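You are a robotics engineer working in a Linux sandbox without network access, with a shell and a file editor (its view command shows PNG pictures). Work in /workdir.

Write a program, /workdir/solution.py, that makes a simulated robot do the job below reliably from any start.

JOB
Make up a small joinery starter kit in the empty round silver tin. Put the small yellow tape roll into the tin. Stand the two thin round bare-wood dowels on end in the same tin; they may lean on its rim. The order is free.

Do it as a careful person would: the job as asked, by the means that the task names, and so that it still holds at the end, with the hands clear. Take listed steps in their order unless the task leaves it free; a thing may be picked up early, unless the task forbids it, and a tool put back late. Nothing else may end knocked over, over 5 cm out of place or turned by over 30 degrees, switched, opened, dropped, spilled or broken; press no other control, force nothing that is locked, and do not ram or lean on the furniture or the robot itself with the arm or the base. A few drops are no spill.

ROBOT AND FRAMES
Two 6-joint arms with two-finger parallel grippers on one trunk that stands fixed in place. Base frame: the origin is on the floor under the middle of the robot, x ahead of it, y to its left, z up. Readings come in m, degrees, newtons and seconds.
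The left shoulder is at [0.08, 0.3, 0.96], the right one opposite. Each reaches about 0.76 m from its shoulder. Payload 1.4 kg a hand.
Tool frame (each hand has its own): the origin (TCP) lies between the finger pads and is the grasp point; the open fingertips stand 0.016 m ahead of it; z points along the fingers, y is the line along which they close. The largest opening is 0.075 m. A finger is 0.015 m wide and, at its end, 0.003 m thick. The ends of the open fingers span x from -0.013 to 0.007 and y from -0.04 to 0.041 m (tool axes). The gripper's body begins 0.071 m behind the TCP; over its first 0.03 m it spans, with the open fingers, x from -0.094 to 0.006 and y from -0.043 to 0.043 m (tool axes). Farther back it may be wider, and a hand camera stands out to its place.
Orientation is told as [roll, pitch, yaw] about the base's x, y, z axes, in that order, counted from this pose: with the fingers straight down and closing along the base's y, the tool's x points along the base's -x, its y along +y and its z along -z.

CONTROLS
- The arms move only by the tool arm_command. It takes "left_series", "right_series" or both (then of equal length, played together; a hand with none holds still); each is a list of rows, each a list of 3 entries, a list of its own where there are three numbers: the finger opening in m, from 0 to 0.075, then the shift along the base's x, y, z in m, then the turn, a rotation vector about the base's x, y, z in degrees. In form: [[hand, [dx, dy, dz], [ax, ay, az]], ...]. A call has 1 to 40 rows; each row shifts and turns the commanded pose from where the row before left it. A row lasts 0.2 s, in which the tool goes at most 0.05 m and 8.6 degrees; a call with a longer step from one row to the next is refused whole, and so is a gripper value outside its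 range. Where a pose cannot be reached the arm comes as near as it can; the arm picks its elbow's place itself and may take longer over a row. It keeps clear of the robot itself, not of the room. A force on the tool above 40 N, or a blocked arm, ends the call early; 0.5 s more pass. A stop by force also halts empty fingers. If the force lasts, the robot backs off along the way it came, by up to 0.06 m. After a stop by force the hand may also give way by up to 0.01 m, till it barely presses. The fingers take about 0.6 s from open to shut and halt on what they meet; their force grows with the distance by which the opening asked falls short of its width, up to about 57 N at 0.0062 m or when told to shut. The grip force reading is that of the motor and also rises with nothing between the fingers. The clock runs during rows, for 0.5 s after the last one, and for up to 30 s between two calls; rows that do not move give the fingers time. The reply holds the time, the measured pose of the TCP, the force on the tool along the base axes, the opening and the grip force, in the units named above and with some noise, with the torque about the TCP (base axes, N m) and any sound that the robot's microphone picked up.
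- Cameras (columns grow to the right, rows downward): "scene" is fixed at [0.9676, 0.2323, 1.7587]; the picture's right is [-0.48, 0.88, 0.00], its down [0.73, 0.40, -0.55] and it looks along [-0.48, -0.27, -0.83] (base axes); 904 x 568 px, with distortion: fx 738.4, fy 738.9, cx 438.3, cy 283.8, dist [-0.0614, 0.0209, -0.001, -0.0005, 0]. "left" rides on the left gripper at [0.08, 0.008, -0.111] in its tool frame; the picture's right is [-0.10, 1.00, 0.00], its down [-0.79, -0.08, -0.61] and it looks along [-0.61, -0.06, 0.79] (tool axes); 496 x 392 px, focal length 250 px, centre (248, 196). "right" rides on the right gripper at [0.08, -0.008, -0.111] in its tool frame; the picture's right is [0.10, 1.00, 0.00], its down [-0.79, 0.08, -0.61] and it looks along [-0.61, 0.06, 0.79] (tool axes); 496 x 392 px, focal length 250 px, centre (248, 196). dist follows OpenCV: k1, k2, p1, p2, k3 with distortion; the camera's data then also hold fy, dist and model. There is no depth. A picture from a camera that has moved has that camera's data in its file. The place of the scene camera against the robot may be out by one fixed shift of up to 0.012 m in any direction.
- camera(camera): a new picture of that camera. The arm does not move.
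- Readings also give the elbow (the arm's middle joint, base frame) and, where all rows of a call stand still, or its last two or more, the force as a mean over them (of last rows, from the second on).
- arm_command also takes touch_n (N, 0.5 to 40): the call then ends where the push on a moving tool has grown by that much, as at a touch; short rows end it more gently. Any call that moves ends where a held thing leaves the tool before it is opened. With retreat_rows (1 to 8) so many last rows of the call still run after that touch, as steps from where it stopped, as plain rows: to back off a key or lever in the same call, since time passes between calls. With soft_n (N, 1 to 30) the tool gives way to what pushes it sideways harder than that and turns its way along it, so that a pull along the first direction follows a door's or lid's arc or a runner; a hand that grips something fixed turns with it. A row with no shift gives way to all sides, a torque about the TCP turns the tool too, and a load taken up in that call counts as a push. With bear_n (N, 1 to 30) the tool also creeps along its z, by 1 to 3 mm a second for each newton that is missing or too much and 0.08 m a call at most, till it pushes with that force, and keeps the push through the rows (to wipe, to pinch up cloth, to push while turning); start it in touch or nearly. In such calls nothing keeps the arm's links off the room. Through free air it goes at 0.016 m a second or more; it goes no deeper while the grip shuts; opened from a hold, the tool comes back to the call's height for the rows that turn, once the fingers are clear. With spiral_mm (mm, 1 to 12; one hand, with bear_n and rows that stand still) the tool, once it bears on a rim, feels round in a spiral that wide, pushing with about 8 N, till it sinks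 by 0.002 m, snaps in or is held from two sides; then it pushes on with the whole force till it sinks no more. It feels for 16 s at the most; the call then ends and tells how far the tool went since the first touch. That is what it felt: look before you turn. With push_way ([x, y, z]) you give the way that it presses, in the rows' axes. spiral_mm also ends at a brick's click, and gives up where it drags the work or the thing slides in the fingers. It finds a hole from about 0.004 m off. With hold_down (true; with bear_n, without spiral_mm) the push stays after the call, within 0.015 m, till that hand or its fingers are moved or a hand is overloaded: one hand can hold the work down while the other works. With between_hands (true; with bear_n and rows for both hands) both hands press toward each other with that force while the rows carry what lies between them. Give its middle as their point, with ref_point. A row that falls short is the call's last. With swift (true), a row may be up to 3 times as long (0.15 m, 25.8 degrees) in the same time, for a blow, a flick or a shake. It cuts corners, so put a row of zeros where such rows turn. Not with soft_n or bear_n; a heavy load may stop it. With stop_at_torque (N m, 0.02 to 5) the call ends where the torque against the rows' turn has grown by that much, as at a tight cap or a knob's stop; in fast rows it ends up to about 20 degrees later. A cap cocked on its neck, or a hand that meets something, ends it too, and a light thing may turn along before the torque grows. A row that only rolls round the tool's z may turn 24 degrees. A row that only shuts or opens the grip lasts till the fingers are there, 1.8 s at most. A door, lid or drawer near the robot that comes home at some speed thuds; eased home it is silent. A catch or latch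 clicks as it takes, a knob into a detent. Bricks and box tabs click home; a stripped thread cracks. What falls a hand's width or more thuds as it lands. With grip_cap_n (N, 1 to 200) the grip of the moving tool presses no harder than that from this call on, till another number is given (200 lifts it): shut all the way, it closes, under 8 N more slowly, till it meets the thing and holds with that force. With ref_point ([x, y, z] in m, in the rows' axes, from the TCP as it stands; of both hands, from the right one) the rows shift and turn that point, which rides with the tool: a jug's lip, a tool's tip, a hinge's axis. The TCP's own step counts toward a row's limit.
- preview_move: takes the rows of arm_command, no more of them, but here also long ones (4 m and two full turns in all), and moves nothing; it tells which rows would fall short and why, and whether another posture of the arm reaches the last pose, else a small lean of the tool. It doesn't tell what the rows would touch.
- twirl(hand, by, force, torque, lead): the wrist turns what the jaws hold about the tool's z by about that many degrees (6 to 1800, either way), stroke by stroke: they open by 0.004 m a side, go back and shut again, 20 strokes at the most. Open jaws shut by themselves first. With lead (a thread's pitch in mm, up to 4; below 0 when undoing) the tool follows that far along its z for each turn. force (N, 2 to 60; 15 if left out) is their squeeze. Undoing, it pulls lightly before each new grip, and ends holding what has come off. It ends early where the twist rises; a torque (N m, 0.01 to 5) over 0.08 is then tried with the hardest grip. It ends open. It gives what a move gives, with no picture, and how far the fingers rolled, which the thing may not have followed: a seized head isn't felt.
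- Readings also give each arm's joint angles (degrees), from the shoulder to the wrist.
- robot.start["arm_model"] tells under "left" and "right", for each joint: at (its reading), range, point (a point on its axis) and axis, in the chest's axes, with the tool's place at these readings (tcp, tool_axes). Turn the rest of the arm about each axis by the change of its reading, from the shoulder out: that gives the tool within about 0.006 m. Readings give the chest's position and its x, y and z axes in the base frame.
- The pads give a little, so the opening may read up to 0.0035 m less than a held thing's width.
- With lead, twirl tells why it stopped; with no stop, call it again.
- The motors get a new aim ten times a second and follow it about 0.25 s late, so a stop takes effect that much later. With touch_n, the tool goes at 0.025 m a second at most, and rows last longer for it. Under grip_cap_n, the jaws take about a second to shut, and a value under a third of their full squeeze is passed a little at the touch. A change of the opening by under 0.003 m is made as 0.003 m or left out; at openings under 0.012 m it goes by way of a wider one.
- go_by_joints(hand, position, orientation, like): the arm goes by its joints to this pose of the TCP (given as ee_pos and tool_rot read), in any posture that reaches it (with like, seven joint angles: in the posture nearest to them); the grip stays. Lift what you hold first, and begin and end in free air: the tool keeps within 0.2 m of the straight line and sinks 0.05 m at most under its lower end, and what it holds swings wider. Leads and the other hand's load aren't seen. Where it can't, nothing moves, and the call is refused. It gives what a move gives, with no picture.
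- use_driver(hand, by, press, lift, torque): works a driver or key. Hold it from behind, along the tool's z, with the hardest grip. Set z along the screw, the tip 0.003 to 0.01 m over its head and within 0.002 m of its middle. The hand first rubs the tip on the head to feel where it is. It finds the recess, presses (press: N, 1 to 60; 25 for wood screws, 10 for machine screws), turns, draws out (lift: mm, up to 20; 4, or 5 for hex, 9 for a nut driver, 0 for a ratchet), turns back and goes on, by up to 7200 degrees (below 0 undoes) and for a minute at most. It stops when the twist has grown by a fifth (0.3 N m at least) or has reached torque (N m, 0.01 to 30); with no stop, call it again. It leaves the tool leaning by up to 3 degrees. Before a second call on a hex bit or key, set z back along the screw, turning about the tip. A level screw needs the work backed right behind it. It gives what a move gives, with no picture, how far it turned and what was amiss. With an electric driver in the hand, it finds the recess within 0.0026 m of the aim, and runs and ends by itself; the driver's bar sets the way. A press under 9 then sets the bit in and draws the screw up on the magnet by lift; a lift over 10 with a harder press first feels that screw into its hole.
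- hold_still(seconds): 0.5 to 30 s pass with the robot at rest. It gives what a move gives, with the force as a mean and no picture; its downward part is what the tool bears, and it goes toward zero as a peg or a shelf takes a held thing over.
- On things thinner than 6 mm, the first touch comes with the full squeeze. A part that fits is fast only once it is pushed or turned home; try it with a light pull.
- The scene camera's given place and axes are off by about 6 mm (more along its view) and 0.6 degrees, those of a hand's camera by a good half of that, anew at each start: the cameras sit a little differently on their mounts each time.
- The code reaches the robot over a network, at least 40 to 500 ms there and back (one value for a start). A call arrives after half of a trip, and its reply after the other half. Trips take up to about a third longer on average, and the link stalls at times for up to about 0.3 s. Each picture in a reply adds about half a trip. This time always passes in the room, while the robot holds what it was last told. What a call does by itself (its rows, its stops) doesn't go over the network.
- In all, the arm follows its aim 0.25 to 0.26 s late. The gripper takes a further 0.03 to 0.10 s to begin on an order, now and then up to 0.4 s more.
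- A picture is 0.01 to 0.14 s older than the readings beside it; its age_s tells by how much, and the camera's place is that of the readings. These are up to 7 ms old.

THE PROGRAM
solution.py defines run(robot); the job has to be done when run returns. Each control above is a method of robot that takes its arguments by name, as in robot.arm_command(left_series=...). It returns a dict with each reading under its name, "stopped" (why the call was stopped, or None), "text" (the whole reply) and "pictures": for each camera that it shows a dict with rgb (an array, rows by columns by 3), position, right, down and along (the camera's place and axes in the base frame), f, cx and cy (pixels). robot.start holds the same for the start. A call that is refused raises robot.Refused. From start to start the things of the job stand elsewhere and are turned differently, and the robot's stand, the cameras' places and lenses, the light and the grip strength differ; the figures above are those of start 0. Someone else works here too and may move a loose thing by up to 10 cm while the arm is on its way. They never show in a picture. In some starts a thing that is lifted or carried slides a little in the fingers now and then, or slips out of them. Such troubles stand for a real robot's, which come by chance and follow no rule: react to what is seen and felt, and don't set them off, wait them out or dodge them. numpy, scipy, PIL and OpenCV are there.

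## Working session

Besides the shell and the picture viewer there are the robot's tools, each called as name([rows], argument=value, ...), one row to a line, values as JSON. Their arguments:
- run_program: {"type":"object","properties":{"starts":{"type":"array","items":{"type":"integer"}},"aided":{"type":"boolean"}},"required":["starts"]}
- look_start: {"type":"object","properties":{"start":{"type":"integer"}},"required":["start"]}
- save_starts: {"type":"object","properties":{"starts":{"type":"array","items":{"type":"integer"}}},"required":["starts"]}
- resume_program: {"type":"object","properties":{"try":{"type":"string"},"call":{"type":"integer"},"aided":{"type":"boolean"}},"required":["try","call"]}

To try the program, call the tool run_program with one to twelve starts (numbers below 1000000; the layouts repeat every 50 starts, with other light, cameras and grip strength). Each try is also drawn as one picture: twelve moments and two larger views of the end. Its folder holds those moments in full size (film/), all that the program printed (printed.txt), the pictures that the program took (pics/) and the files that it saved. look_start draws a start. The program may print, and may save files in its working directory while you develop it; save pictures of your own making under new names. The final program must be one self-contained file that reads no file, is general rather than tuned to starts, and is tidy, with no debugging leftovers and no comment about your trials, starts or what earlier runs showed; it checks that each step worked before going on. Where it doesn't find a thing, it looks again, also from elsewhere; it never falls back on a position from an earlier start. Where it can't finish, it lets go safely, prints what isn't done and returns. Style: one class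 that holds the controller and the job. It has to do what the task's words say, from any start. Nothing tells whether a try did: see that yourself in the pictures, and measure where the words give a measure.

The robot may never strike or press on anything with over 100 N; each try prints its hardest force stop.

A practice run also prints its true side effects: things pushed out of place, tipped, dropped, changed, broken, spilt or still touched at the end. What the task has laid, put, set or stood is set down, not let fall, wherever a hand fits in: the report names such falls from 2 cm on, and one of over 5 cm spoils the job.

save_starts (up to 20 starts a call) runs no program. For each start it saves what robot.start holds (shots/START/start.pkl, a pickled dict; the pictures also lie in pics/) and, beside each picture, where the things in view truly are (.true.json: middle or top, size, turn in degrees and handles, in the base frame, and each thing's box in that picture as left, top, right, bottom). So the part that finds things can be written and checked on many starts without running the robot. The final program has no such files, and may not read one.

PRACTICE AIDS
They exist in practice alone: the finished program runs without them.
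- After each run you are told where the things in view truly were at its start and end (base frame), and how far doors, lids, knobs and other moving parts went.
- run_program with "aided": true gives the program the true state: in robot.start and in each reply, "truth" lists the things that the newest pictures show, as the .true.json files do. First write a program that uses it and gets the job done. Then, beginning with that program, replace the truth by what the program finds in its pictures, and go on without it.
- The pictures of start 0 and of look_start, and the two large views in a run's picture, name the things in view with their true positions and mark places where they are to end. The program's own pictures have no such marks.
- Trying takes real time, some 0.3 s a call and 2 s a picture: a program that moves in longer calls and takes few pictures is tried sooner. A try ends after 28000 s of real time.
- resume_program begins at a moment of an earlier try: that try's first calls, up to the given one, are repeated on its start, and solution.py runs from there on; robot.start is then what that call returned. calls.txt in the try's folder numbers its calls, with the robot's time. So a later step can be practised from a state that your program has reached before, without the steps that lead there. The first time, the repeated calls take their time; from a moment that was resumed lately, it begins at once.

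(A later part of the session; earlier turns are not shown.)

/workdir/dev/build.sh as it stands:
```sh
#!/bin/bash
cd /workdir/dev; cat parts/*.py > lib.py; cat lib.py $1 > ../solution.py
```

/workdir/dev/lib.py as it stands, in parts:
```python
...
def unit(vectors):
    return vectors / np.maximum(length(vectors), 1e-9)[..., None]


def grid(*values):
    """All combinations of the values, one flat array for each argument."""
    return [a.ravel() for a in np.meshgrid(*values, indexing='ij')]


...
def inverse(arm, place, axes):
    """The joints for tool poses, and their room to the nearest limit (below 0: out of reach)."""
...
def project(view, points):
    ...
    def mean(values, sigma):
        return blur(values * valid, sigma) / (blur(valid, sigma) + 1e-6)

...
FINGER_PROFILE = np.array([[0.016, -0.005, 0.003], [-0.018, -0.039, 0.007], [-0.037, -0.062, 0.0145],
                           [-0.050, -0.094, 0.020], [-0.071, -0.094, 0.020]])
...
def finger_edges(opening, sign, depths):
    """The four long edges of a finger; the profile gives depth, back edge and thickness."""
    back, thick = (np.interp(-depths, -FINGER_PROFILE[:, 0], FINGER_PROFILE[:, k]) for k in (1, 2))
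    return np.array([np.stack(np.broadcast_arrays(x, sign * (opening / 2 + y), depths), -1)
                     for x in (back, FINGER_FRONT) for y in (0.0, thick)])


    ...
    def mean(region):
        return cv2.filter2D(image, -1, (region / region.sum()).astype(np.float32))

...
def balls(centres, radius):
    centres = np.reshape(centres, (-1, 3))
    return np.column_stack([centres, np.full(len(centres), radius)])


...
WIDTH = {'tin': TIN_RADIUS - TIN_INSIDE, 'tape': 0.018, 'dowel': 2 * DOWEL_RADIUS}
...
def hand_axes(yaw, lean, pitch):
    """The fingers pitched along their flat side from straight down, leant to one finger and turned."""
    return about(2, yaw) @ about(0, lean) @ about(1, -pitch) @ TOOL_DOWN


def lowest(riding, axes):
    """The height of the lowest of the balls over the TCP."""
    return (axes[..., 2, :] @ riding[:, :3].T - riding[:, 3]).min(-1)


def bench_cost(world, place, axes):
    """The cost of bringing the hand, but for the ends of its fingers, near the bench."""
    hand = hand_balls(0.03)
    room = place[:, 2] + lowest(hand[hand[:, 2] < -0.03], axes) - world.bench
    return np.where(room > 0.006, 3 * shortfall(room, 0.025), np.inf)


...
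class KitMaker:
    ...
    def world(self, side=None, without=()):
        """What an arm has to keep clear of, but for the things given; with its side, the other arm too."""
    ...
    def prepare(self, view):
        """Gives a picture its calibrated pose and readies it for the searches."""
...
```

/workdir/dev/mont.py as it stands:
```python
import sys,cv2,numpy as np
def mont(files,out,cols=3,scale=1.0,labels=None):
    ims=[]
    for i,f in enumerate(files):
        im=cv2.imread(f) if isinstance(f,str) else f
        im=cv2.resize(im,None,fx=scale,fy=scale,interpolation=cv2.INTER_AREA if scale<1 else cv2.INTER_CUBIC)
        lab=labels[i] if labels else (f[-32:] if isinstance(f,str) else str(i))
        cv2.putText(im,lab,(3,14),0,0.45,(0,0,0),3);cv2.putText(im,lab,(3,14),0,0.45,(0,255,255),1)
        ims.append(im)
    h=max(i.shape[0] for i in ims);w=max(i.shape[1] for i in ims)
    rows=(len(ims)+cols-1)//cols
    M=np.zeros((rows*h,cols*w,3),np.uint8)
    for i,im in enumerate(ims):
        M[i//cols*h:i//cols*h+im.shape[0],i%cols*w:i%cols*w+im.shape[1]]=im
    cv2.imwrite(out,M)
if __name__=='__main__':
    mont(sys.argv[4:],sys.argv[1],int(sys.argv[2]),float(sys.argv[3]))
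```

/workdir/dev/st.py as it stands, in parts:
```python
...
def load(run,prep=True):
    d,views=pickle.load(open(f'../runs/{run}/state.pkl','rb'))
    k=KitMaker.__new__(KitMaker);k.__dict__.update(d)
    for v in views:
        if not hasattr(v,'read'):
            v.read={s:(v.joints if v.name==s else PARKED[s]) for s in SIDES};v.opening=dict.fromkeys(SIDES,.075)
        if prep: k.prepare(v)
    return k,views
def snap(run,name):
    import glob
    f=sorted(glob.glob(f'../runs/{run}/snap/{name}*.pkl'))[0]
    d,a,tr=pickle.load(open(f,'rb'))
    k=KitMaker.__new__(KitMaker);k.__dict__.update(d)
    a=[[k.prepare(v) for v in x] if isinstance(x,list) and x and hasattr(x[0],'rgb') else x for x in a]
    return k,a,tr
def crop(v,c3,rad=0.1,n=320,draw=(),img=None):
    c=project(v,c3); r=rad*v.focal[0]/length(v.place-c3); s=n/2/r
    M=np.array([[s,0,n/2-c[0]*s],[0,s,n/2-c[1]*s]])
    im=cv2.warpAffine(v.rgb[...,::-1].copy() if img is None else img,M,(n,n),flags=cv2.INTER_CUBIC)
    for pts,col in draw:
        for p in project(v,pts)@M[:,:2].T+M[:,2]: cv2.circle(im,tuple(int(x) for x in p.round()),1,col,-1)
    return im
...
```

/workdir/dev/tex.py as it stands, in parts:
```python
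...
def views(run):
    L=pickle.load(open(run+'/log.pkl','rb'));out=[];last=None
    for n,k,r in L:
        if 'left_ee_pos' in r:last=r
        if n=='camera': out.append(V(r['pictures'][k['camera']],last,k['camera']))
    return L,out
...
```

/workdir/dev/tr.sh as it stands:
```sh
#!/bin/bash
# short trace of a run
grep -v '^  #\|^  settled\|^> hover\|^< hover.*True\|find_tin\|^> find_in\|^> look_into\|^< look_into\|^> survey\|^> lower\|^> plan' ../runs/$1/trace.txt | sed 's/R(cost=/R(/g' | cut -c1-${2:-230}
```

run_program(starts=[20,21,22,23,24,25,26,27,28,29])

```text
start 20: the program ran to its end; ended at 725 s after 267 calls; force stops 0; side effects: none; picture: runs/016_start20/film.png
truly, at the start (base frame, m): insulating tape middle [0.664, -0.168, 0.889], turned 94.0 degrees; scrap tin middle [0.527, 0.062, 0.918], turned -113.0 degrees; beech dowel middle [0.687, 0.22, 0.885], turned -48.0 degrees; beech dowel middle [0.558, 0.189, 0.885], turned 149.0 degrees; pencil middle [0.545, -0.4, 0.884], turned -90.0 degrees; blast gate middle [0.519, 0.58, 0.64], slid to 0.0 (shut 0.0, open 0.07); meter switch middle [0.795, -0.309, 0.91], slid to 0.0 (shut 0.0, open 0.012); moisture meter middle [0.795, -0.356, 0.893], turned -90.0 degrees
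truly, at the end (base frame, m): insulating tape middle [0.526, 0.055, 0.893], turned 176.0 degrees; scrap tin middle [0.525, 0.061, 0.918], turned -113.0 degrees; beech dowel middle [0.495, 0.073, 0.944], turned 34.0 degrees; beech dowel middle [0.536, 0.084, 0.941], turned 72.0 degrees; pencil middle [0.545, -0.4, 0.884], turned -90.0 degrees
truly, parts that move: blast gate slides from 0 (shut) to 70 (open) mm: 0 at the start, 0 to 0 on the way, 0 at the end; meter switch slides from 0 (shut) to 12 (open) mm: 0 at the start, 0 to 0 on the way, 0 at the end

start 21: the program ran to its end; ended at 719 s after 258 calls; force stops 0; side effects: none; picture: runs/016_start21/film.png
truly, at the start (base frame, m): insulating tape middle [0.366, -0.181, 0.889], turned -155.0 degrees; scrap tin middle [0.524, 0.016, 0.918], turned 115.0 degrees; beech dowel middle [0.511, 0.292, 0.885], turned -21.0 degrees; beech dowel middle [0.372, 0.126, 0.885], turned -41.0 degrees; pencil middle [0.395, -0.4, 0.884], turned -90.0 degrees; meter switch middle [0.645, -0.309, 0.91], slid to 0.0 (shut 0.0, open 0.012); moisture meter middle [0.645, -0.356, 0.893], turned -90.0 degrees; blast gate middle [0.369, 0.58, 0.64], slid to 0.0 (shut 0.0, open 0.07)
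truly, at the end (base frame, m): insulating tape middle [0.522, 0.016, 0.893], turned -131.0 degrees; scrap tin middle [0.526, 0.014, 0.918], turned 115.0 degrees; beech dowel middle [0.555, 0.035, 0.948], turned -86.0 degrees; beech dowel middle [0.526, -0.013, 0.943], turned -90.0 degrees; pencil middle [0.395, -0.4, 0.884], turned -90.0 degrees
truly, parts that move: meter switch slides from 0 (shut) to 12 (open) mm: 0 at the start, 0 to 0 on the way, 0 at the end; blast gate slides from 0 (shut) to 70 (open) mm: 0 at the start, 0 to 0 on the way, 0 at the end; sanding disc turns from 0 (shut) to 360 (open) degrees: 0 at the start, 0 to 0 on the way, 0 at the end

start 22: the program ran to its end; ended at 685 s after 268 calls; force stops 0; side effects: none; picture: runs/016_start22/film.png
truly, at the start (base frame, m): insulating tape middle [0.511, -0.125, 0.889], turned -11.0 degrees; scrap tin middle [0.521, 0.009, 0.918], turned -63.0 degrees; beech dowel middle [0.504, 0.348, 0.885], turned -100.0 degrees; beech dowel middle [0.363, 0.148, 0.885], turned 63.0 degrees; pencil middle [0.395, -0.35, 0.884], turned -90.0 degrees; moisture meter middle [0.645, -0.306, 0.893], turned -90.0 degrees; meter switch middle [0.645, -0.259, 0.91], slid to 0.0 (shut 0.0, open 0.012); blast gate middle [0.369, 0.63, 0.64], slid to 0.0 (shut 0.0, open 0.07); sanding block middle [0.67, -0.56, 0.895], turned -10.0 degrees
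truly, at the end (base frame, m): insulating tape middle [0.516, 0.008, 0.893], turned 71.0 degrees; scrap tin middle [0.521, 0.008, 0.918], turned -64.0 degrees; beech dowel middle [0.548, -0.014, 0.947], turned -97.0 degrees; beech dowel middle [0.534, 0.031, 0.942], turned -123.0 degrees; pencil middle [0.395, -0.35, 0.884], turned -90.0 degrees
truly, parts that move: meter switch slides from 0 (shut) to 12 (open) mm: 0 at the start, 0 to 0 on the way, 0 at the end; blast gate slides from 0 (shut) to 70 (open) mm: 0 at the start, 0 to 0 on the way, 0 at the end; sanding disc turns from 0 (shut) to 360 (open) degrees: 0 at the start, 0 to 0 on the way, 0 at the end; fence lock turns from 0 (shut) to 90 (open) degrees: 0 at the start, 0 to 0 on the way, 0 at the end; sander fence slides from 0 (shut) to 60 (open) mm: 0 at the start, 0 to 0 on the way, 0 at the end

start 23: the program ran to its end; ended at 779 s after 282 calls; force stops 0; side effects: none; picture: runs/016_start23/film.png
truly, at the start (base frame, m): insulating tape middle [0.38, -0.08, 0.889], turned -83.0 degrees; scrap tin middle [0.503, -0.054, 0.918], turned 125.0 degrees; beech dowel middle [0.456, 0.292, 0.885], turned 106.0 degrees; beech dowel middle [0.514, 0.201, 0.885], turned 3.0 degrees; pencil middle [0.395, -0.35, 0.884], turned -90.0 degrees; blast gate middle [0.369, 0.63, 0.64], slid to 0.0 (shut 0.0, open 0.07); sanding block middle [0.67, -0.56, 0.895], turned -10.0 degrees
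truly, at the end (base frame, m): insulating tape middle [0.463, -0.012, 0.893], turned -156.0 degrees; scrap tin middle [0.456, -0.01, 0.918], turned 125.0 degrees; beech dowel middle [0.46, -0.038, 0.944], turned 89.0 degrees; beech dowel middle [0.446, 0.02, 0.944], turned -125.0 degrees; pencil middle [0.395, -0.35, 0.884], turned -90.0 degrees; blast gate middle [0.369, 0.63, 0.64], slid to 0.0 (shut 0.0, open 0.07)
truly, parts that move: blast gate slides from 0 (shut) to 70 (open) mm: 0 at the start, 0 to 0 on the way, 0 at the end; sanding disc turns from 0 (shut) to 360 (open) degrees: 0 at the start, 0 to 0 on the way, 0 at the end; meter switch slides from 0 (shut) to 12 (open) mm: 0 at the start, 0 to 0 on the way, 0 at the end

start 24: the program ran to its end; ended at 713 s after 260 calls; force stops 0; side effects: none; picture: runs/016_start24/film.png
truly, at the start (base frame, m): insulating tape middle [0.656, -0.317, 0.889], turned 145.0 degrees; scrap tin middle [0.548, -0.025, 0.918], turned -131.0 degrees; beech dowel middle [0.586, 0.277, 0.885], turned 40.0 degrees; beech dowel middle [0.682, 0.145, 0.885], turned -56.0 degrees; pencil middle [0.545, -0.4, 0.884], turned -90.0 degrees; blast gate middle [0.519, 0.58, 0.64], slid to 0.0 (shut 0.0, open 0.07); meter switch middle [0.795, -0.309, 0.91], slid to 0.0 (shut 0.0, open 0.012); moisture meter middle [0.795, -0.356, 0.893], turned -90.0 degrees
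truly, at the end (base frame, m): insulating tape middle [0.548, -0.027, 0.893], turned -99.0 degrees; scrap tin middle [0.544, -0.028, 0.918], turned -132.0 degrees; beech dowel middle [0.529, -0.005, 0.943], turned -52.0 degrees; beech dowel middle [0.509, -0.022, 0.951], turned -73.0 degrees; pencil middle [0.545, -0.4, 0.884], turned -90.0 degrees
truly, parts that move: blast gate slides from 0 (shut) to 70 (open) mm: 0 at the start, 0 to 0 on the way, 0 at the end; meter switch slides from 0 (shut) to 12 (open) mm: 0 at the start, 0 to 0 on the way, 0 at the end

start 25: the program ran to its end; ended at 2416 s after 789 calls; force stops 1, the hardest at 40 N; side effects: none; picture: runs/016_start25/film.png
truly, at the start (base frame, m): insulating tape middle [0.604, -0.259, 0.889], turned -135.0 degrees; scrap tin middle [0.67, -0.075, 0.918], turned 173.0 degrees; beech dowel middle [0.735, 0.261, 0.885], turned 86.0 degrees; beech dowel middle [0.571, 0.107, 0.885], turned -77.0 degrees; pencil middle [0.595, -0.45, 0.884], turned -90.0 degrees; blast gate middle [0.569, 0.53, 0.64], slid to 0.0 (shut 0.0, open 0.07)
truly, at the end (base frame, m): insulating tape middle [0.668, -0.081, 0.893], turned -53.0 degrees; scrap tin middle [0.668, -0.076, 0.918], turned 166.0 degrees; beech dowel middle [0.757, 0.26, 0.885], turned 87.0 degrees; beech dowel middle [0.685, -0.057, 0.942], turned -122.0 degrees
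truly, parts that move: blast gate slides from 0 (shut) to 70 (open) mm: 0 at the start, 0 to 0 on the way, 0 at the end; meter switch slides from 0 (shut) to 12 (open) mm: 0 at the start, 0 to 0 on the way, 0 at the end; sanding disc turns from 0 (shut) to 360 (open) degrees: 0 at the start, 0 to 0 on the way, 0 at the end; fence lock turns from 0 (shut) to 90 (open) degrees: 0 at the start, 0 to 0 on the way, 0 at the end; sander fence slides from 0 (shut) to 60 (open) mm: 0 at the start, 0 to 0 on the way, 0 at the end; sander switch turns from -22 (shut) to 22 (open) degrees: -22 at the start, -22 to -22 on the way, -22 at the end
Not done: 1 of the 2 dowels stand in the tin.

start 26: the program ran to its end; ended at 774 s after 300 calls; force stops 0; side effects: none; picture: runs/016_start26/film.png
truly, at the start (base frame, m): insulating tape middle [0.508, -0.265, 0.889], turned 141.0 degrees; scrap tin middle [0.493, -0.048, 0.918], turned 5.0 degrees; beech dowel middle [0.46, 0.293, 0.885], turned 0.0 degrees; beech dowel middle [0.6, 0.008, 0.885], turned -57.0 degrees; pencil middle [0.445, -0.4, 0.884], turned -90.0 degrees; meter switch middle [0.695, -0.309, 0.91], slid to 0.0 (shut 0.0, open 0.012); blast gate middle [0.419, 0.58, 0.64], slid to 0.0 (shut 0.0, open 0.07); moisture meter middle [0.695, -0.356, 0.893], turned -90.0 degrees
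truly, at the end (base frame, m): insulating tape middle [0.489, -0.051, 0.893], turned 119.0 degrees; scrap tin middle [0.485, -0.051, 0.918], turned 4.0 degrees; beech dowel middle [0.5, -0.075, 0.944], turned -64.0 degrees; beech dowel middle [0.453, -0.035, 0.95], turned -88.0 degrees; pencil middle [0.445, -0.4, 0.884], turned -90.0 degrees
truly, parts that move: meter switch slides from 0 (shut) to 12 (open) mm: 0 at the start, 0 to 0 on the way, 0 at the end; blast gate slides from 0 (shut) to 70 (open) mm: 0 at the start, 0 to 0 on the way, 0 at the end; sanding disc turns from 0 (shut) to 360 (open) degrees: 0 at the start, 0 to 0 on the way, 0 at the end

start 27: the program ran to its end; ended at 872 s after 337 calls; force stops 0; side effects: none; picture: runs/016_start27/film.png
truly, at the start (base frame, m): insulating tape middle [0.449, -0.236, 0.889], turned 87.0 degrees; scrap tin middle [0.51, -0.068, 0.918], turned -105.0 degrees; beech dowel middle [0.349, 0.253, 0.885], turned 103.0 degrees; beech dowel middle [0.48, 0.191, 0.885], turned -172.0 degrees; pencil middle [0.395, -0.35, 0.884], turned -90.0 degrees; moisture meter middle [0.645, -0.306, 0.893], turned -90.0 degrees; blast gate middle [0.369, 0.63, 0.64], slid to 0.0 (shut 0.0, open 0.07); sanding block middle [0.67, -0.56, 0.895], turned -10.0 degrees
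truly, at the end (base frame, m): insulating tape middle [0.508, -0.063, 0.893], turned -158.0 degrees; scrap tin middle [0.509, -0.07, 0.918], turned -105.0 degrees; beech dowel middle [0.525, -0.089, 0.941], turned 123.0 degrees; beech dowel middle [0.477, -0.074, 0.945], turned 131.0 degrees; pencil middle [0.395, -0.35, 0.884], turned -90.0 degrees
truly, parts that move: blast gate slides from 0 (shut) to 70 (open) mm: 0 at the start, 0 to 0 on the way, 0 at the end; meter switch slides from 0 (shut) to 12 (open) mm: 0 at the start, 0 to 0 on the way, 0 at the end

start 28: the program ran to its end; ended at 892 s after 313 calls; force stops 0; side effects: none; picture: runs/016_start28/film.png
truly, at the start (base frame, m): insulating tape middle [0.409, -0.037, 0.889], turned 177.0 degrees; scrap tin middle [0.556, -0.015, 0.918], turned -152.0 degrees; beech dowel middle [0.562, 0.234, 0.885], turned 162.0 degrees; beech dowel middle [0.421, 0.164, 0.885], turned -66.0 degrees; pencil middle [0.445, -0.35, 0.884], turned -90.0 degrees; moisture meter middle [0.695, -0.306, 0.893], turned -90.0 degrees; meter switch middle [0.695, -0.259, 0.91], slid to 0.0 (shut 0.0, open 0.012); blast gate middle [0.419, 0.63, 0.64], slid to 0.0 (shut 0.0, open 0.07)
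truly, at the end (base frame, m): insulating tape middle [0.559, -0.012, 0.893], turned -79.0 degrees; scrap tin middle [0.556, -0.018, 0.918], turned -151.0 degrees; beech dowel middle [0.524, -0.018, 0.946], turned 124.0 degrees; beech dowel middle [0.582, -0.027, 0.943], turned -30.0 degrees; pencil middle [0.445, -0.35, 0.884], turned -90.0 degrees
truly, parts that move: meter switch slides from 0 (shut) to 12 (open) mm: 0 at the start, 0 to 0 on the way, 0 at the end; blast gate slides from 0 (shut) to 70 (open) mm: 0 at the start, 0 to 0 on the way, 0 at the end

start 29: the program ran to its end; ended at 950 s after 310 calls; force stops 0; side effects: none; picture: runs/016_start29/film.png
truly, at the start (base frame, m): insulating tape middle [0.457, -0.129, 0.889], turned 109.0 degrees; scrap tin middle [0.438, -0.016, 0.918], turned -111.0 degrees; beech dowel middle [0.581, 0.291, 0.885], turned 97.0 degrees; beech dowel middle [0.546, -0.01, 0.885], turned 95.0 degrees; pencil middle [0.445, -0.4, 0.884], turned -90.0 degrees; blast gate middle [0.419, 0.58, 0.64], slid to 0.0 (shut 0.0, open 0.07)
truly, at the end (base frame, m): insulating tape middle [0.439, -0.017, 0.893], turned -165.0 degrees; scrap tin middle [0.436, -0.016, 0.918], turned -111.0 degrees; beech dowel middle [0.401, -0.027, 0.95], turned -100.0 degrees; beech dowel middle [0.447, 0.01, 0.943], turned 75.0 degrees; pencil middle [0.445, -0.4, 0.884], turned -90.0 degrees
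truly, parts that move: blast gate slides from 0 (shut) to 70 (open) mm: 0 at the start, 0 to 0 on the way, 0 at the end; meter switch slides from 0 (shut) to 12 (open) mm: 0 at the start, 0 to 0 on the way, 0 at the end; sanding disc turns from 0 (shut) to 360 (open) degrees: 0 at the start, 0 to 0 on the way, 0 at the end; fence lock turns from 0 (shut) to 90 (open) degrees: 0 at the start, 0 to 0 on the way, 0 at the end; sander fence slides from 0 (shut) to 60 (open) mm: 0 at the start, 0 to 0 on the way, 0 at the end
```

View /workdir/runs/016_start25/film.png

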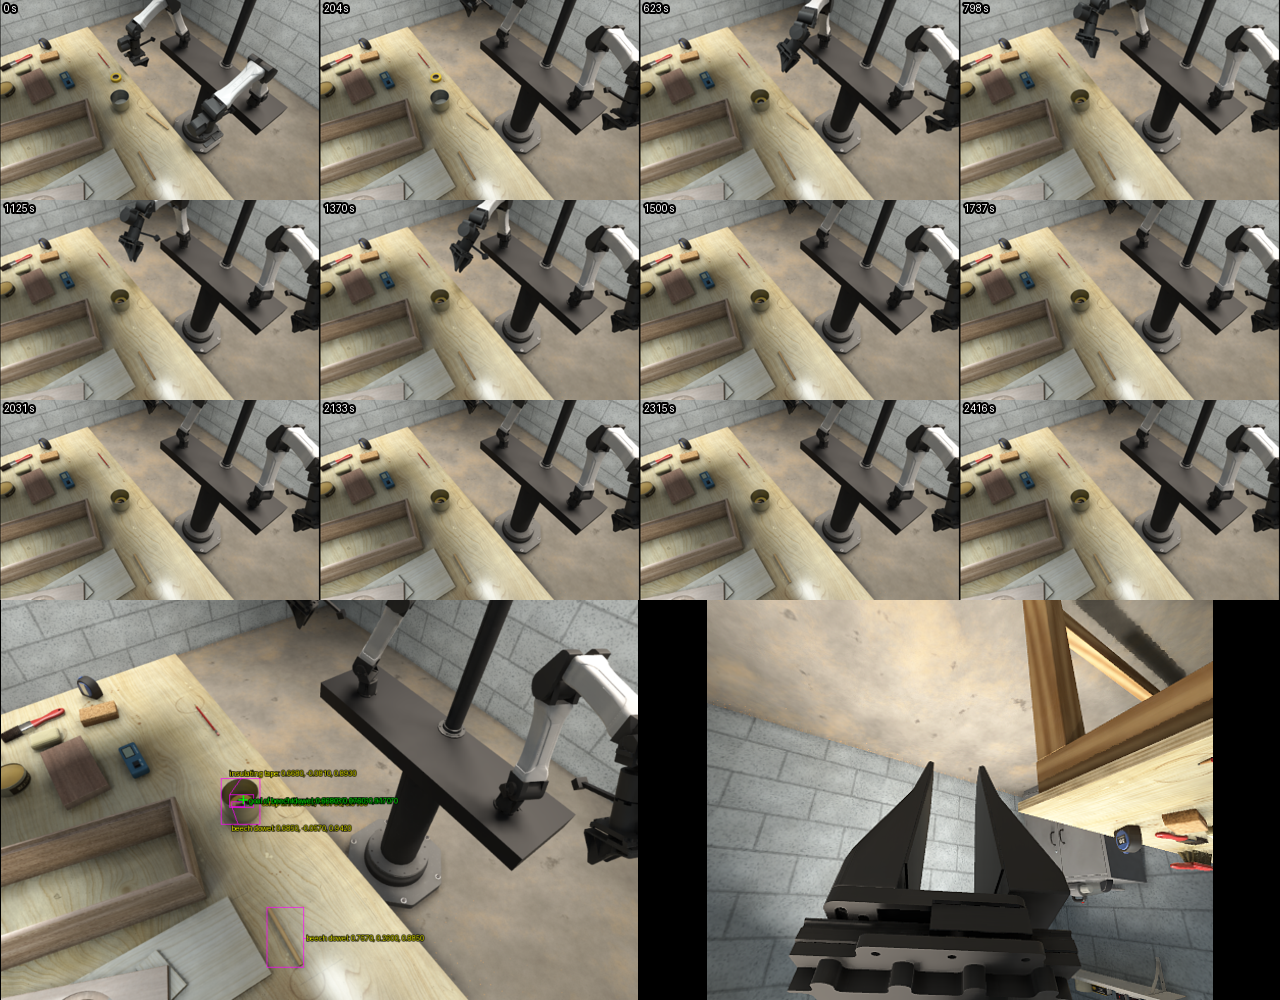

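```bash
cd /workdir/dev; ./build.sh dev_run.py; ls ../runs/016_start25; grep -n -i "stop" ../runs/016_start25/calls.txt | head; sed -n 280,286p ../runs/016_start25/calls.txt | cut -c1-200
```

```text
calls.txt
film
film.png
pics
printed.txt
solution.py
280 777.6 s camera
281 786.4 s arm_command
282 788.9 s arm_command
283 789.1 s camera
284 798.1 s arm_command
285 800.4 s arm_command
286 800.6 s camera
```

run_program(starts=[25], aided=true)

```text
start 25: the program ran to its end; ended at 2538 s after 814 calls; force stops 2, the hardest at 40 N; side effects: none; picture: runs/017_start25/film.png
truly, at the start (base frame, m): insulating tape middle [0.604, -0.259, 0.889], turned -135.0 degrees; scrap tin middle [0.67, -0.075, 0.918], turned 173.0 degrees; beech dowel middle [0.735, 0.261, 0.885], turned 86.0 degrees; beech dowel middle [0.571, 0.107, 0.885], turned -77.0 degrees; pencil middle [0.595, -0.45, 0.884], turned -90.0 degrees; blast gate middle [0.569, 0.53, 0.64], slid to 0.0 (shut 0.0, open 0.07)
truly, at the end (base frame, m): insulating tape middle [0.672, -0.073, 0.893], turned -164.0 degrees; scrap tin middle [0.672, -0.074, 0.918], turned 179.0 degrees; beech dowel middle [0.735, 0.261, 0.885], turned 86.0 degrees; beech dowel middle [0.69, -0.052, 0.944], turned -129.0 degrees
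truly, parts that move: blast gate slides from 0 (shut) to 70 (open) mm: 0 at the start, 0 to 0 on the way, 0 at the end; meter switch slides from 0 (shut) to 12 (open) mm: 0 at the start, 0 to 0 on the way, 0 at the end; sander switch turns from -22 (shut) to 22 (open) degrees: -22 at the start, -22 to -22 on the way, -22 at the end; sanding disc turns from 0 (shut) to 360 (open) degrees: 0 at the start, 0 to 0 on the way, 0 at the end; fence lock turns from 0 (shut) to 90 (open) degrees: 0 at the start, 0 to 0 on the way, 0 at the end; sander fence slides from 0 (shut) to 60 (open) mm: 0 at the start, 0 to 0 on the way, 0 at the end
Not done: 1 of the 2 dowels stand in the tin.
cpu 233 in True standing 1
```

```bash
cd /workdir/dev; ./tr.sh 017_start25 200 | awk '/< plan/{n++} n>=3' | grep -v "search tape\|search_inside\|tin_goal\|fit_resting tin" | head -60
```

```text
< plan #230 R(2.774,side=left,grasp=R(2.483,swerve=[0.0,0.0,0.0],key=[0,0,0.115],held=[[0.116,0.0,0.012],[-0.024,-0.0,0.012]]),aside=None) cpu 0.6
> take #230 left dowel [[0.577,0.037,0.887],[0.545,0.173,0.887]] R(2.483,swerve=[0.0,0.0,0.0],key=[0,0,0.115],held=[[0.116,0.0,0.012],[-0.024,-0.0,0.012]])
    fit_resting dowel [('[0.562,0.104,0.887]', 0.92)]
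    fit_resting dowel [('[0.56,0.105,0.887]', 0.15)]
< take #238 False cpu 0.2
    search dowel [('[0.725,0.259,0.887]', 0.97), ('[0.542,0.032,0.887]', 0.73), ('[0.589,-0.463,0.887]', 0.47)]
    search_standing  []
< survey #264 tin [0.661,-0.076,0.882] tape [] in [3.9, 2.2, 4.0] lying ['[0.725,0.259,0.887]', '[0.542,0.032,0.887]'] standing [] cpu 7
< plan #264 R(26.55,side=left,grasp=R(16.33,swerve=[0.0,0.0,0.0],key=[0,48,0.126],held=[[0.085,0.0,-0.074],[-0.008,0.0,0.03]]),aside=R(0.8166,swerve=[0.0,0.0,0.0])) cpu 1.9
< plan #264 R(3.454,side=left,grasp=R(3.163,swerve=[0.0,0.0,0.0],key=[0,-8,0.115],held=[[0.115,0.0,0.028],[-0.024,0.0,0.008]]),aside=None) cpu 0.8
> take #264 left dowel [[0.558,-0.037,0.887],[0.526,0.1,0.887]] R(3.163,swerve=[0.0,0.0,0.0],key=[0,-8,0.115],held=[[0.115,0.0,0.028],[-0.024,0.0,0.008]])
    fit_resting dowel [('[0.542,0.034,0.887]', 0.67)]
    fit_resting dowel [('[0.543,0.034,0.887]', 0.94)]
< lower #272 True cpu 0.0
< take #275 True cpu 0.2
> deliver #275 left
    fit dowel [('[0.675,-0.057,1.054]', 0.91)]
    fit dowel [('[0.675,-0.057,1.054]', 0.92)]
    search_gripped  [('[0.675,-0.057,1.055]', 0.92)]
< find_in_hand #284 True cpu 0.6
> set_in #284 left R(0.4269,swerve=[-0.0,-0.0,-0.0])
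< lower #293 True cpu 0.0
> is_down #293 left
    fit dowel [('[0.676,-0.055,0.95]', 0.85)]
    fit dowel [('[0.675,-0.055,0.95]', 0.88)]
    search_gripped  [('[0.679,-0.046,0.967]', 0.71)]
< find_in_hand #295 True cpu 0.4
< is_down #295 True cpu 0.5
< set_in #299 None cpu 0.6
< deliver #299 None cpu 2.4
> lay_down #299 left None
< lay_down #299 None cpu 0.0
    search dowel [('[0.725,0.26,0.887]', 0.94)]
    search_standing  [('[0.682,-0.051,0.943]', 0.87)]
< survey #327 tin [0.663,-0.076,0.882] tape [] in [1.8, 2.4, 4.0] lying ['[0.725,0.26,0.887]'] standing [([-5.3, -5.1, 2.1], 33)] cpu 8
< plan #327 R(28.07,side=left,grasp=R(16.73,swerve=[0.0,0.0,0.0],key=[0,48,0.126],held=[[0.085,-0.0,-0.074],[-0.008,0.0,0.03]]),aside=R(0.86,swerve=[0.0,0.0,0.0])) cpu 2.2
> take #327 left dowel [[0.719,0.19,0.887],[0.73,0.33,0.887]] R(16.73,swerve=[0.0,0.0,0.0],key=[0,48,0.126],held=[[0.085,-0.0,-0.074],[-0.008,0.0,0.03]])
    fit_resting dowel [('[0.729,0.263,0.887]', 0.58)]
    fit_resting dowel [('[0.748,0.257,0.887]', 0.78)]
< take #334 False cpu 0.2
    search dowel [('[0.724,0.26,0.887]', 0.95)]
    search_standing  [('[0.679,-0.053,0.944]', 0.83)]
< survey #364 tin [0.662,-0.076,0.882] tape [] in [2.5, 0.5, 4.0] lying ['[0.724,0.26,0.887]'] standing [([-7.2, -8.2, 3.5], 34)] cpu 8
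< plan #364 R(30.06,side=left,grasp=R(18.58,swerve=[0.0,0.0,0.0],key=[0,48,0.126],held=[[0.085,-0.0,-0.074],[-0.008,-0.0,0.03]]),aside=R(0.8166,swerve=[0.0,0.0,0.0])) cpu 2.5
> take #364 left dowel [[0.719,0.19,0.887],[0.729,0.33,0.887]] R(18.58,swerve=[0.0,0.0,0.0],key=[0,48,0.126],held=[[0.085,-0.0,-0.074],[-0.008,-0.0,0.03]])
    fit_resting dowel [('[0.727,0.258,0.887]', 0.56)]
    fit_resting dowel [('[0.732,0.262,0.887]', 1.0)]
! #373 stopped in row 3 (left hand): the force on the tool passed its limit at 40 N (the readings are from after the stop); the commanded pose is now the measured one {'stops so far': '1, the hardest 
< lower #373 True cpu 0.0
! #374  {'stops so far': '1, the hardest at 40 N'}
! #375  {'stops so far': '1, the hardest at 40 N'}
! #376 stopped in row 5 (left hand): the force on the tool passed its limit at 40 N (the readings are from after the stop); the commanded pose is now the measured one {'stops so far': '2, the hardest 
! #377  {'stops so far': '2, the hardest at 40 N'}
< take #377 False cpu 0.2
! #378  {'stops so far': '2, the hardest at 40 N'}
! #380  {'stops so far': '2, the hardest at 40 N'}
! #382  {'stops so far': '2, the hardest at 40 N'}
! #384  {'stops so far': '2, the hardest at 40 N'}
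! #386  {'stops so far': '2, the hardest at 40 N'}
! #387  {'stops so far': '2, the hardest at 40 N'}
```

```bash
cd /workdir/dev; awk '/> take #327/{p=1} p{print} /< take #377/{exit}' ../runs/017_start25/trace.txt | grep -v "pic \|^! #3[0-9]* *{" | sed "s/{'stops.*//" | cut -c1-210 | grep -v "^  #3[3-6][0-9] t.* [lr] [1-9][0-9] " | head -70;  ./tr.sh 017_start25 200 | awk '/< take #377/{p=1} p' | grep "< plan\|take\|fit_resting dowel\|lower" | cut -c1-150 | head -50
```

```text
> take #327 left dowel [[0.719,0.19,0.887],[0.73,0.33,0.887]] R(cost=16.73,swerve=[0.0,0.0,0.0],key=[0,48,0.126],held=[[0.085,-0.0,-0.074],[-0.008,0.0,0.03]])
  #328 t925 l 3 [0.1745, 0.547, 1.049] F [0.5, 1.9, 1.4] op 0.0297 0.1  
> hover #328 left R(cost=16.73,swerve=[0.0,0.0,0.0],key=[0,48,0.126],held=[[0.085,-0.0,-0.074],[-0.008,0.0,0.03]])
  #329 t932 l 31 [0.7232, 0.306, 1.0217] F [-9.7, 2.3, -3.2] op 0.0297 0.0  
< hover #329 True cpu 0.0
> find_tin #331 
    fit_resting tin [('[0.662,-0.077,0.92]', 0.85)]
< find_tin #331 True cpu 0.0
    fit_resting dowel [('[0.729,0.263,0.887]', 0.58)]
  #332 t935 l 9 [0.7288, 0.3097, 0.9559] F [-15.1, 1.1, -2.4] op 0.0297 0.1  
  settled [0.1, -0.2, 7.0] [-0.1 -0.6  0.2]
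    fit_resting dowel [('[0.748,0.257,0.887]', 0.78)]
  #334 t938 l 8 [0.726, 0.3114, 1.0103] F [15.3, -1.5, 2.3] op 0.0297 0.1  
< take #334 False cpu 0.2
> survey #334 
  #338 t955 l 1 [0.5294, 0.32, 1.0826] F [-4.5, 0.4, -3.4] op 0.0297 0.0  
  #340 t958 l 8 [0.4906, 0.1792, 1.0705] F [6.3, -2.5, 4.5] op 0.0297 0.1  
  #342 t960 l 7 [0.4903, 0.0648, 1.1021] F [-4.6, 2.8, -3.9] op 0.0297 0.1  
  #345 t971 l 5 [0.1754, 0.5469, 1.0478] F [2.1, 2.1, 2.2] op 0.0297 0.1  
  #347 t980 r 1 [0.5232, -0.2974, 1.0665] F [-1.3, -0.8, -0.3] op 0.0245 0.0  
  #349 t983 r 7 [0.5079, -0.2016, 1.0826] F [2.5, -0.6, 1.5] op 0.0245 0.1  
  #351 t985 r 6 [0.5112, -0.0999, 1.0593] F [1.3, 0.6, 2.7] op 0.0245 0.0  
  #354 t996 r 9 [0.1709, -0.5374, 1.0421] F [2.1, -1.1, 2.1] op 0.0245 0.1  
> find_tin #354 
    fit_resting tin [('[0.662,-0.076,0.92]', 0.78)]
< find_tin #354 True cpu 0.2
    search tape [('[0.658,-0.086,0.892]', 0.24)]
    search dowel [('[0.724,0.26,0.887]', 0.95)]
> look_into_tin #354 
  #361 t1029 r 8 [0.5483, -0.0839, 1.0731] F [-1.6, -1.2, -1.5] op 0.0245 0.1  
    search_inside  [('[0.665,-0.075,0.896]', 0.41)]
    search_standing  [('[0.679,-0.053,0.944]', 0.83)]
< look_into_tin #364 [R(score=0.8282)] cpu 3.6
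< survey #364 tin [0.662,-0.076,0.882] tape [] in [2.5, 0.5, 4.0] lying ['[0.724,0.26,0.887]'] standing [([-7.2, -8.2, 3.5], 34)] cpu 8
> tin_goal #364 
< tin_goal #364 None cpu 0.0
> plan #364 dowel [[0.719,0.19,0.887],[0.729,0.33,0.887]]
< plan #364 R(cost=30.06,side=left,grasp=R(cost=18.58,swerve=[0.0,0.0,0.0],key=[0,48,0.126],held=[[0.085,-0.0,-0.074],[-0.008,-0.0,0.03]]),aside=R(cost=0.8166,swerve=[0.0,0.0,0.0])) cpu 2.5
> take #364 left dowel [[0.719,0.19,0.887],[0.729,0.33,0.887]] R(cost=18.58,swerve=[0.0,0.0,0.0],key=[0,48,0.126],held=[[0.085,-0.0,-0.074],[-0.008,-0.0,0.03]])
  #365 t1044 l 3 [0.1743, 0.5465, 1.0467] F [0.9, 0.8, -0.1] op 0.0297 0.1  
> hover #365 left R(cost=18.58,swerve=[0.0,0.0,0.0],key=[0,48,0.126],held=[[0.085,-0.0,-0.074],[-0.008,-0.0,0.03]])
< hover #366 True cpu 0.0
> find_tin #368 
    fit_resting tin [('[0.662,-0.077,0.92]', 0.85)]
< find_tin #368 True cpu 0.1
    fit_resting dowel [('[0.727,0.258,0.887]', 0.56)]
  #369 t1054 l 9 [0.7271, 0.3053, 0.9535] F [4.8, -0.8, 1.7] op 0.0297 0.0  
  settled [-0.5, 0.5, 4.6] [-0.  -0.4  0.2]
    fit_resting dowel [('[0.732,0.262,0.887]', 1.0)]
> lower #370 left R(cost=18.58,swerve=[0.0,0.0,0.0],key=[0,48,0.126],held=[[0.085,-0.0,-0.074],[-0.008,-0.0,0.03]]) [0.03]
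  #371 t1055 l 2 [0.7317, 0.309, 0.9602] F [-14.5, 1.9, -2.0] op 0.0297 0.1  
  #372 t1057 l 3 [0.7294, 0.3086, 0.9479] F [-27.6, 3.4, -5.1] op 0.0297 0.1  
  settled [-2.7, 0.2, -0.7] [-0.1  0.3  0.2]
  #373 t1058 l 3 [0.7167, 0.3092, 0.9076] F [13.7, -2.1, 2.3] op 0.0297 0.2 stopped in row 3 (left hand): the force on the tool passed its limit at 40 N (the readings are from after the stop); the commanded pos
! #373 stopped in row 3 (left hand): the force on the tool passed its limit at 40 N (the readings are from after the stop); the commanded pose is now the measured one 
< lower #373 True cpu 0.0
  #374 t1059 l 3 [0.7183, 0.3097, 0.9159] F [7.0, -0.4, 1.1] op 0.0 45.7  
  #375 t1061 l 3 [0.7249, 0.3069, 0.9216] F [1.8, 0.3, 0.0] op 0.03 0.0  
  #376 t1063 l 5 [0.7243, 0.311, 0.9381] F [0.5, -0.8, -1.2] op 0.03 0.0 stopped in row 5 (left hand): the force on the tool passed its limit at 40 N (the readings are from after the stop); the commanded pose i
! #376 stopped in row 5 (left hand): the force on the tool passed its limit at 40 N (the readings are from after the stop); the commanded pose is now the measured one 
  #377 t1066 l 10 [0.7324, 0.3058, 1.0253] F [15.8, -0.8, 2.7] op 0.03 0.1  
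< take #377 False cpu 0.2
< take #377 False cpu 0.2
< plan #406 R(inf) cpu 0.8
< plan #435 R(32.81,side=left,grasp=R(21.41,swerve=[0.0,0.0,0.0],key=[0,48,0.126],held=[[0.085,0.0,-0.074],[-0.008,-0.0,0.03]]),aside=R(0.8166,swerve=
> take #435 left dowel [[0.719,0.189,0.887],[0.729,0.329,0.887]] R(21.41,swerve=[0.0,0.0,0.0],key=[0,48,0.126],held=[[0.085,0.0,-0.074],[-0.008,-0.0,0
    fit_resting dowel [('[0.727,0.258,0.887]', 0.39)]
< take #439 False cpu 0.1
< plan #469 R(37.33,side=left,grasp=R(26.39,swerve=[0.0,0.0,0.0],key=[0,48,0.126],held=[[0.085,-0.0,-0.074],[-0.008,-0.0,0.03]]),aside=R(0.86,swerve=[
> take #469 left dowel [[0.72,0.188,0.887],[0.73,0.328,0.887]] R(26.39,swerve=[0.0,0.0,0.0],key=[0,48,0.126],held=[[0.085,-0.0,-0.074],[-0.008,-0.0,0.
    fit_resting dowel [('[0.732,0.261,0.887]', 0.46)]
< take #473 False cpu 0.2
< plan #502 R(37.88,side=left,grasp=R(26.06,swerve=[0.0,0.0,0.0],key=[0,48,0.126],held=[[0.085,0.0,-0.074],[-0.008,0.0,0.03]]),aside=R(0.86,swerve=[0.
> take #502 left dowel [[0.719,0.19,0.887],[0.729,0.329,0.887]] R(26.06,swerve=[0.0,0.0,0.0],key=[0,48,0.126],held=[[0.085,0.0,-0.074],[-0.008,0.0,0.0
    fit_resting dowel [('[0.727,0.257,0.887]', 0.38)]
< take #506 False cpu 0.1
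< plan #533 R(43.41,side=left,grasp=R(30.79,swerve=[0.0,0.0,0.0],key=[0,48,0.126],held=[[0.085,0.0,-0.074],[-0.008,-0.0,0.03]]),aside=R(0.86,swerve=[0
> take #533 left dowel [[0.72,0.188,0.887],[0.73,0.328,0.887]] R(30.79,swerve=[0.0,0.0,0.0],key=[0,48,0.126],held=[[0.085,0.0,-0.074],[-0.008,-0.0,0.0
    fit_resting dowel [('[0.728,0.262,0.887]', 0.45)]
< take #537 False cpu 0.1
< plan #565 R(43.55,side=left,grasp=R(32,swerve=[0.0,0.0,0.0],key=[0,48,0.126],held=[[0.085,0.0,-0.074],[-0.008,-0.0,0.03]]),aside=R(0.8555,swerve=[0.
> take #565 left dowel [[0.719,0.19,0.887],[0.73,0.329,0.887]] R(32,swerve=[0.0,0.0,0.0],key=[0,48,0.126],held=[[0.085,0.0,-0.074],[-0.008,-0.0,0.03]]
    fit_resting dowel [('[0.727,0.258,0.887]', 0.39)]
< take #569 False cpu 0.2
< plan #596 R(46.93,side=left,grasp=R(36.27,swerve=[0.0,0.0,0.0],key=[0,48,0.126],held=[[0.085,-0.0,-0.074],[-0.008,-0.0,0.03]]),aside=R(0.5727,swerve
> take #596 left dowel [[0.72,0.188,0.887],[0.73,0.328,0.887]] R(36.27,swerve=[0.0,0.0,0.0],key=[0,48,0.126],held=[[0.085,-0.0,-0.074],[-0.008,-0.0,0.
    fit_resting dowel [('[0.728,0.259,0.887]', 0.38)]
< take #600 False cpu 0.2
< plan #628 R(inf) cpu 0.9
< plan #657 R(48.31,side=left,grasp=R(36.19,swerve=[0.0,0.0,0.0],key=[0,48,0.126],held=[[0.085,0.0,-0.074],[-0.008,-0.0,0.03]]),aside=R(0.4659,swerve=
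> take #657 left dowel [[0.719,0.19,0.887],[0.73,0.329,0.887]] R(36.19,swerve=[0.0,0.0,0.0],key=[0,48,0.126],held=[[0.085,0.0,-0.074],[-0.008,-0.0,0.0
    fit_resting dowel [('[0.727,0.258,0.887]', 0.38)]
< take #661 False cpu 0.1
< plan #690 R(51.05,side=left,grasp=R(39.55,swerve=[0.0,0.0,0.0],key=[0,48,0.126],held=[[0.085,-0.0,-0.074],[-0.008,-0.0,0.03]]),aside=R(0.86,swerve=[
> take #690 left dowel [[0.719,0.189,0.887],[0.73,0.329,0.887]] R(39.55,swerve=[0.0,0.0,0.0],key=[0,48,0.126],held=[[0.085,-0.0,-0.074],[-0.008,-0.0,0
    fit_resting dowel [('[0.728,0.259,0.887]', 0.47)]
< take #696 False cpu 0.2
< plan #723 R(56.98,side=left,grasp=R(44.57,swerve=[0.0,0.0,0.0],key=[0,48,0.126],held=[[0.085,-0.0,-0.074],[-0.008,-0.0,0.03]]),aside=R(0.8186,swerve
> take #723 left dowel [[0.72,0.189,0.887],[0.73,0.328,0.887]] R(44.57,swerve=[0.0,0.0,0.0],key=[0,48,0.126],held=[[0.085,-0.0,-0.074],[-0.008,-0.0,0.
    fit_resting dowel [('[0.728,0.258,0.887]', 0.38)]
< take #727 False cpu 0.2
< plan #754 R(inf) cpu 0.8
< plan #780 R(58.9,side=left,grasp=R(47.35,swerve=[0.0,0.0,0.0],key=[0,48,0.126],held=[[0.085,0.0,-0.074],[-0.008,0.0,0.03]]),aside=R(0.9885,swerve=[0
> take #780 left dowel [[0.72,0.19,0.887],[0.73,0.329,0.887]] R(47.35,swerve=[0.0,0.0,0.0],key=[0,48,0.126],held=[[0.085,0.0,-0.074],[-0.008,0.0,0.03]
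    fit_resting dowel [('[0.728,0.258,0.887]', 0.38)]
< take #784 False cpu 0.2
```

```bash
cd /workdir/dev; cat > t35.py <<'E'
from st import *
run='017_start25'
k,a,tr=snap(run,'364_plan')
A=pickle.load(open(f'../runs/{run}/views.pkl','rb'))
e=k.loose['dowel'][0]
ims=[];labs=[]
for m,v in A:
    if m in (331,333,370,438,472):
        v=k.prepare(v); im=v.rgb[...,::-1].copy()
        for p in project(v,np.linspace(*e,5)): cv2.circle(im,tuple(int(x) for x in p),2,(0,0,255),-1)
        if v.name=='scene': im=crop(v,e.mean(0),.2,392,[(e,(0,0,255))])
        ims.append(im);labs.append('%d %s'%(m,v.name))
mont(ims,'m.png',4,.8,labs)
arm=k.arms['left'];print(arm.base,arm.links,arm.tool,arm.low,arm.high,k.bench,k.edge)
E
OMP_NUM_THREADS=1 python3 t35.py
```

```text
[0.07  0.299 0.956] [[ 0.02   0.     0.   ]
 [ 0.     0.     0.264]
 [ 0.245 -0.     0.06 ]
 [ 0.074  0.     0.   ]] [ 0.166  0.    -0.044] [-173.  -88.  -88.  -88.  -88. -118.] [148. 118.  85.  88.  88. 118.] 0.8822770794272916 0.5099999999999951
```

View /workdir/dev/m.png

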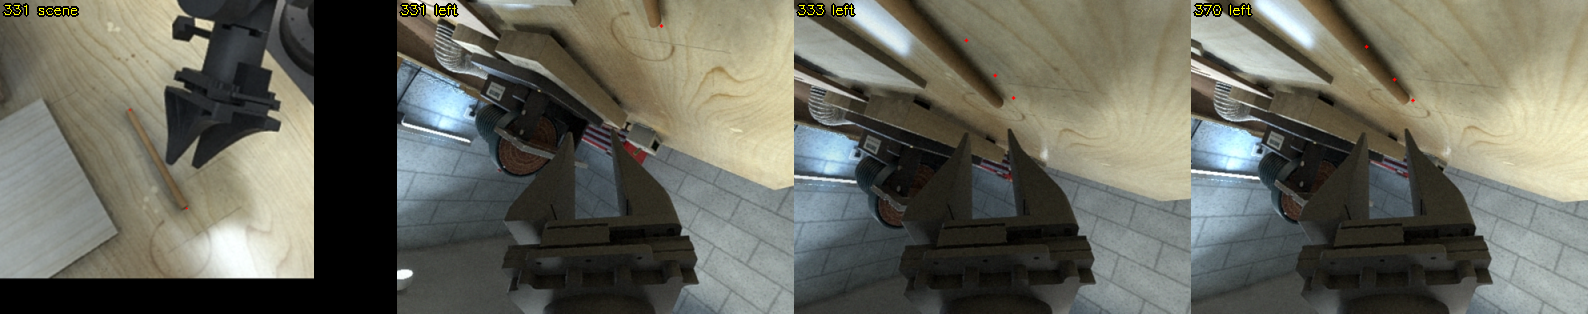

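```bash
cd /workdir/dev; cat > t36.py <<'E'
from st import *
run='017_start25'
k,a,tr=snap(run,'364_plan')
ends=k.loose['dowel'][0];arm=k.arms['left'];world=k.world(without=[ends])
end,flip,skew,lean,pitch,distance=grid([0,1],[0.,180],np.arange(-72.,73,12),np.arange(-35.,36,7),np.arange(-32.,57,4),[.07,.105,.126])
along=unit(ends[1-end]-ends[end])
spot,yaw=ends[end]+distance[:,None]*along,np.degrees(np.arctan2(along[:,1],along[:,0]))+skew
axes=hand_axes(yaw+flip,lean,pitch)
tips=balls([finger_edges(WIDTH['dowel'],sign,FINGER_PROFILE[:2,0]) for sign in (-1,1)],0.0)
place=spot-axes@[.001,0,.016]
place+=axes[...,2]*((world.bench-place[:,2]-lowest(tips,axes))/axes[:,2,2])[:,None]
J,room=inverse(arm,place,axes)
bend=J[:,2]+90-np.degrees(np.arctan2(arm.links[2][2],arm.links[2][0]))
ok=(room>4)&np.isfinite(bench_cost(world,place,axes))
for L in (0,7,14,21,28,35):
    row=[]
    for S in (0,12,24,36,48,60,72):
        m=ok&(abs(lean)==L)&(abs(skew)==S)
        if m.any():
            i=np.flatnonzero(m)[bend[m].argmax()];row.append('%3.0f(p%3.0f f%d)'%(bend[i],pitch[i],flip[i]//180))
        else: row.append('     -      ')
    print(L,' '.join(row))
E
OMP_NUM_THREADS=1 python3 t36.py; grep -h "^> take" ../runs/01[345]*/trace.txt | grep -o "cost=[0-9.]*" | cut -d= -f2 | sort -n | tail -12 | tr '\n' ' '
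```

```text
0      -            -            -            -            -            -        28(p 48 f0)
7      -            -            -            -            -        29(p 48 f0)  35(p 48 f0)
14      -            -            -            -        32(p 48 f0)  39(p 48 f0)  41(p 48 f1)
21      -            -            -        36(p 48 f0)  44(p 48 f0)  47(p 48 f0)  47(p 48 f1)
28      -            -        39(p 48 f0)  49(p 48 f0)  54(p 48 f0)  55(p 48 f1)  52(p 48 f1)
35  23(p 16 f0)  38(p 44 f0)  50(p 44 f0)  56(p 44 f0)  57(p 44 f1)  56(p 44 f1)  51(p 44 f1)
2.744 2.755 2.86 2.975 2.975 3.124 3.43 3.489 3.711 3.856 5.178 5.253 
```

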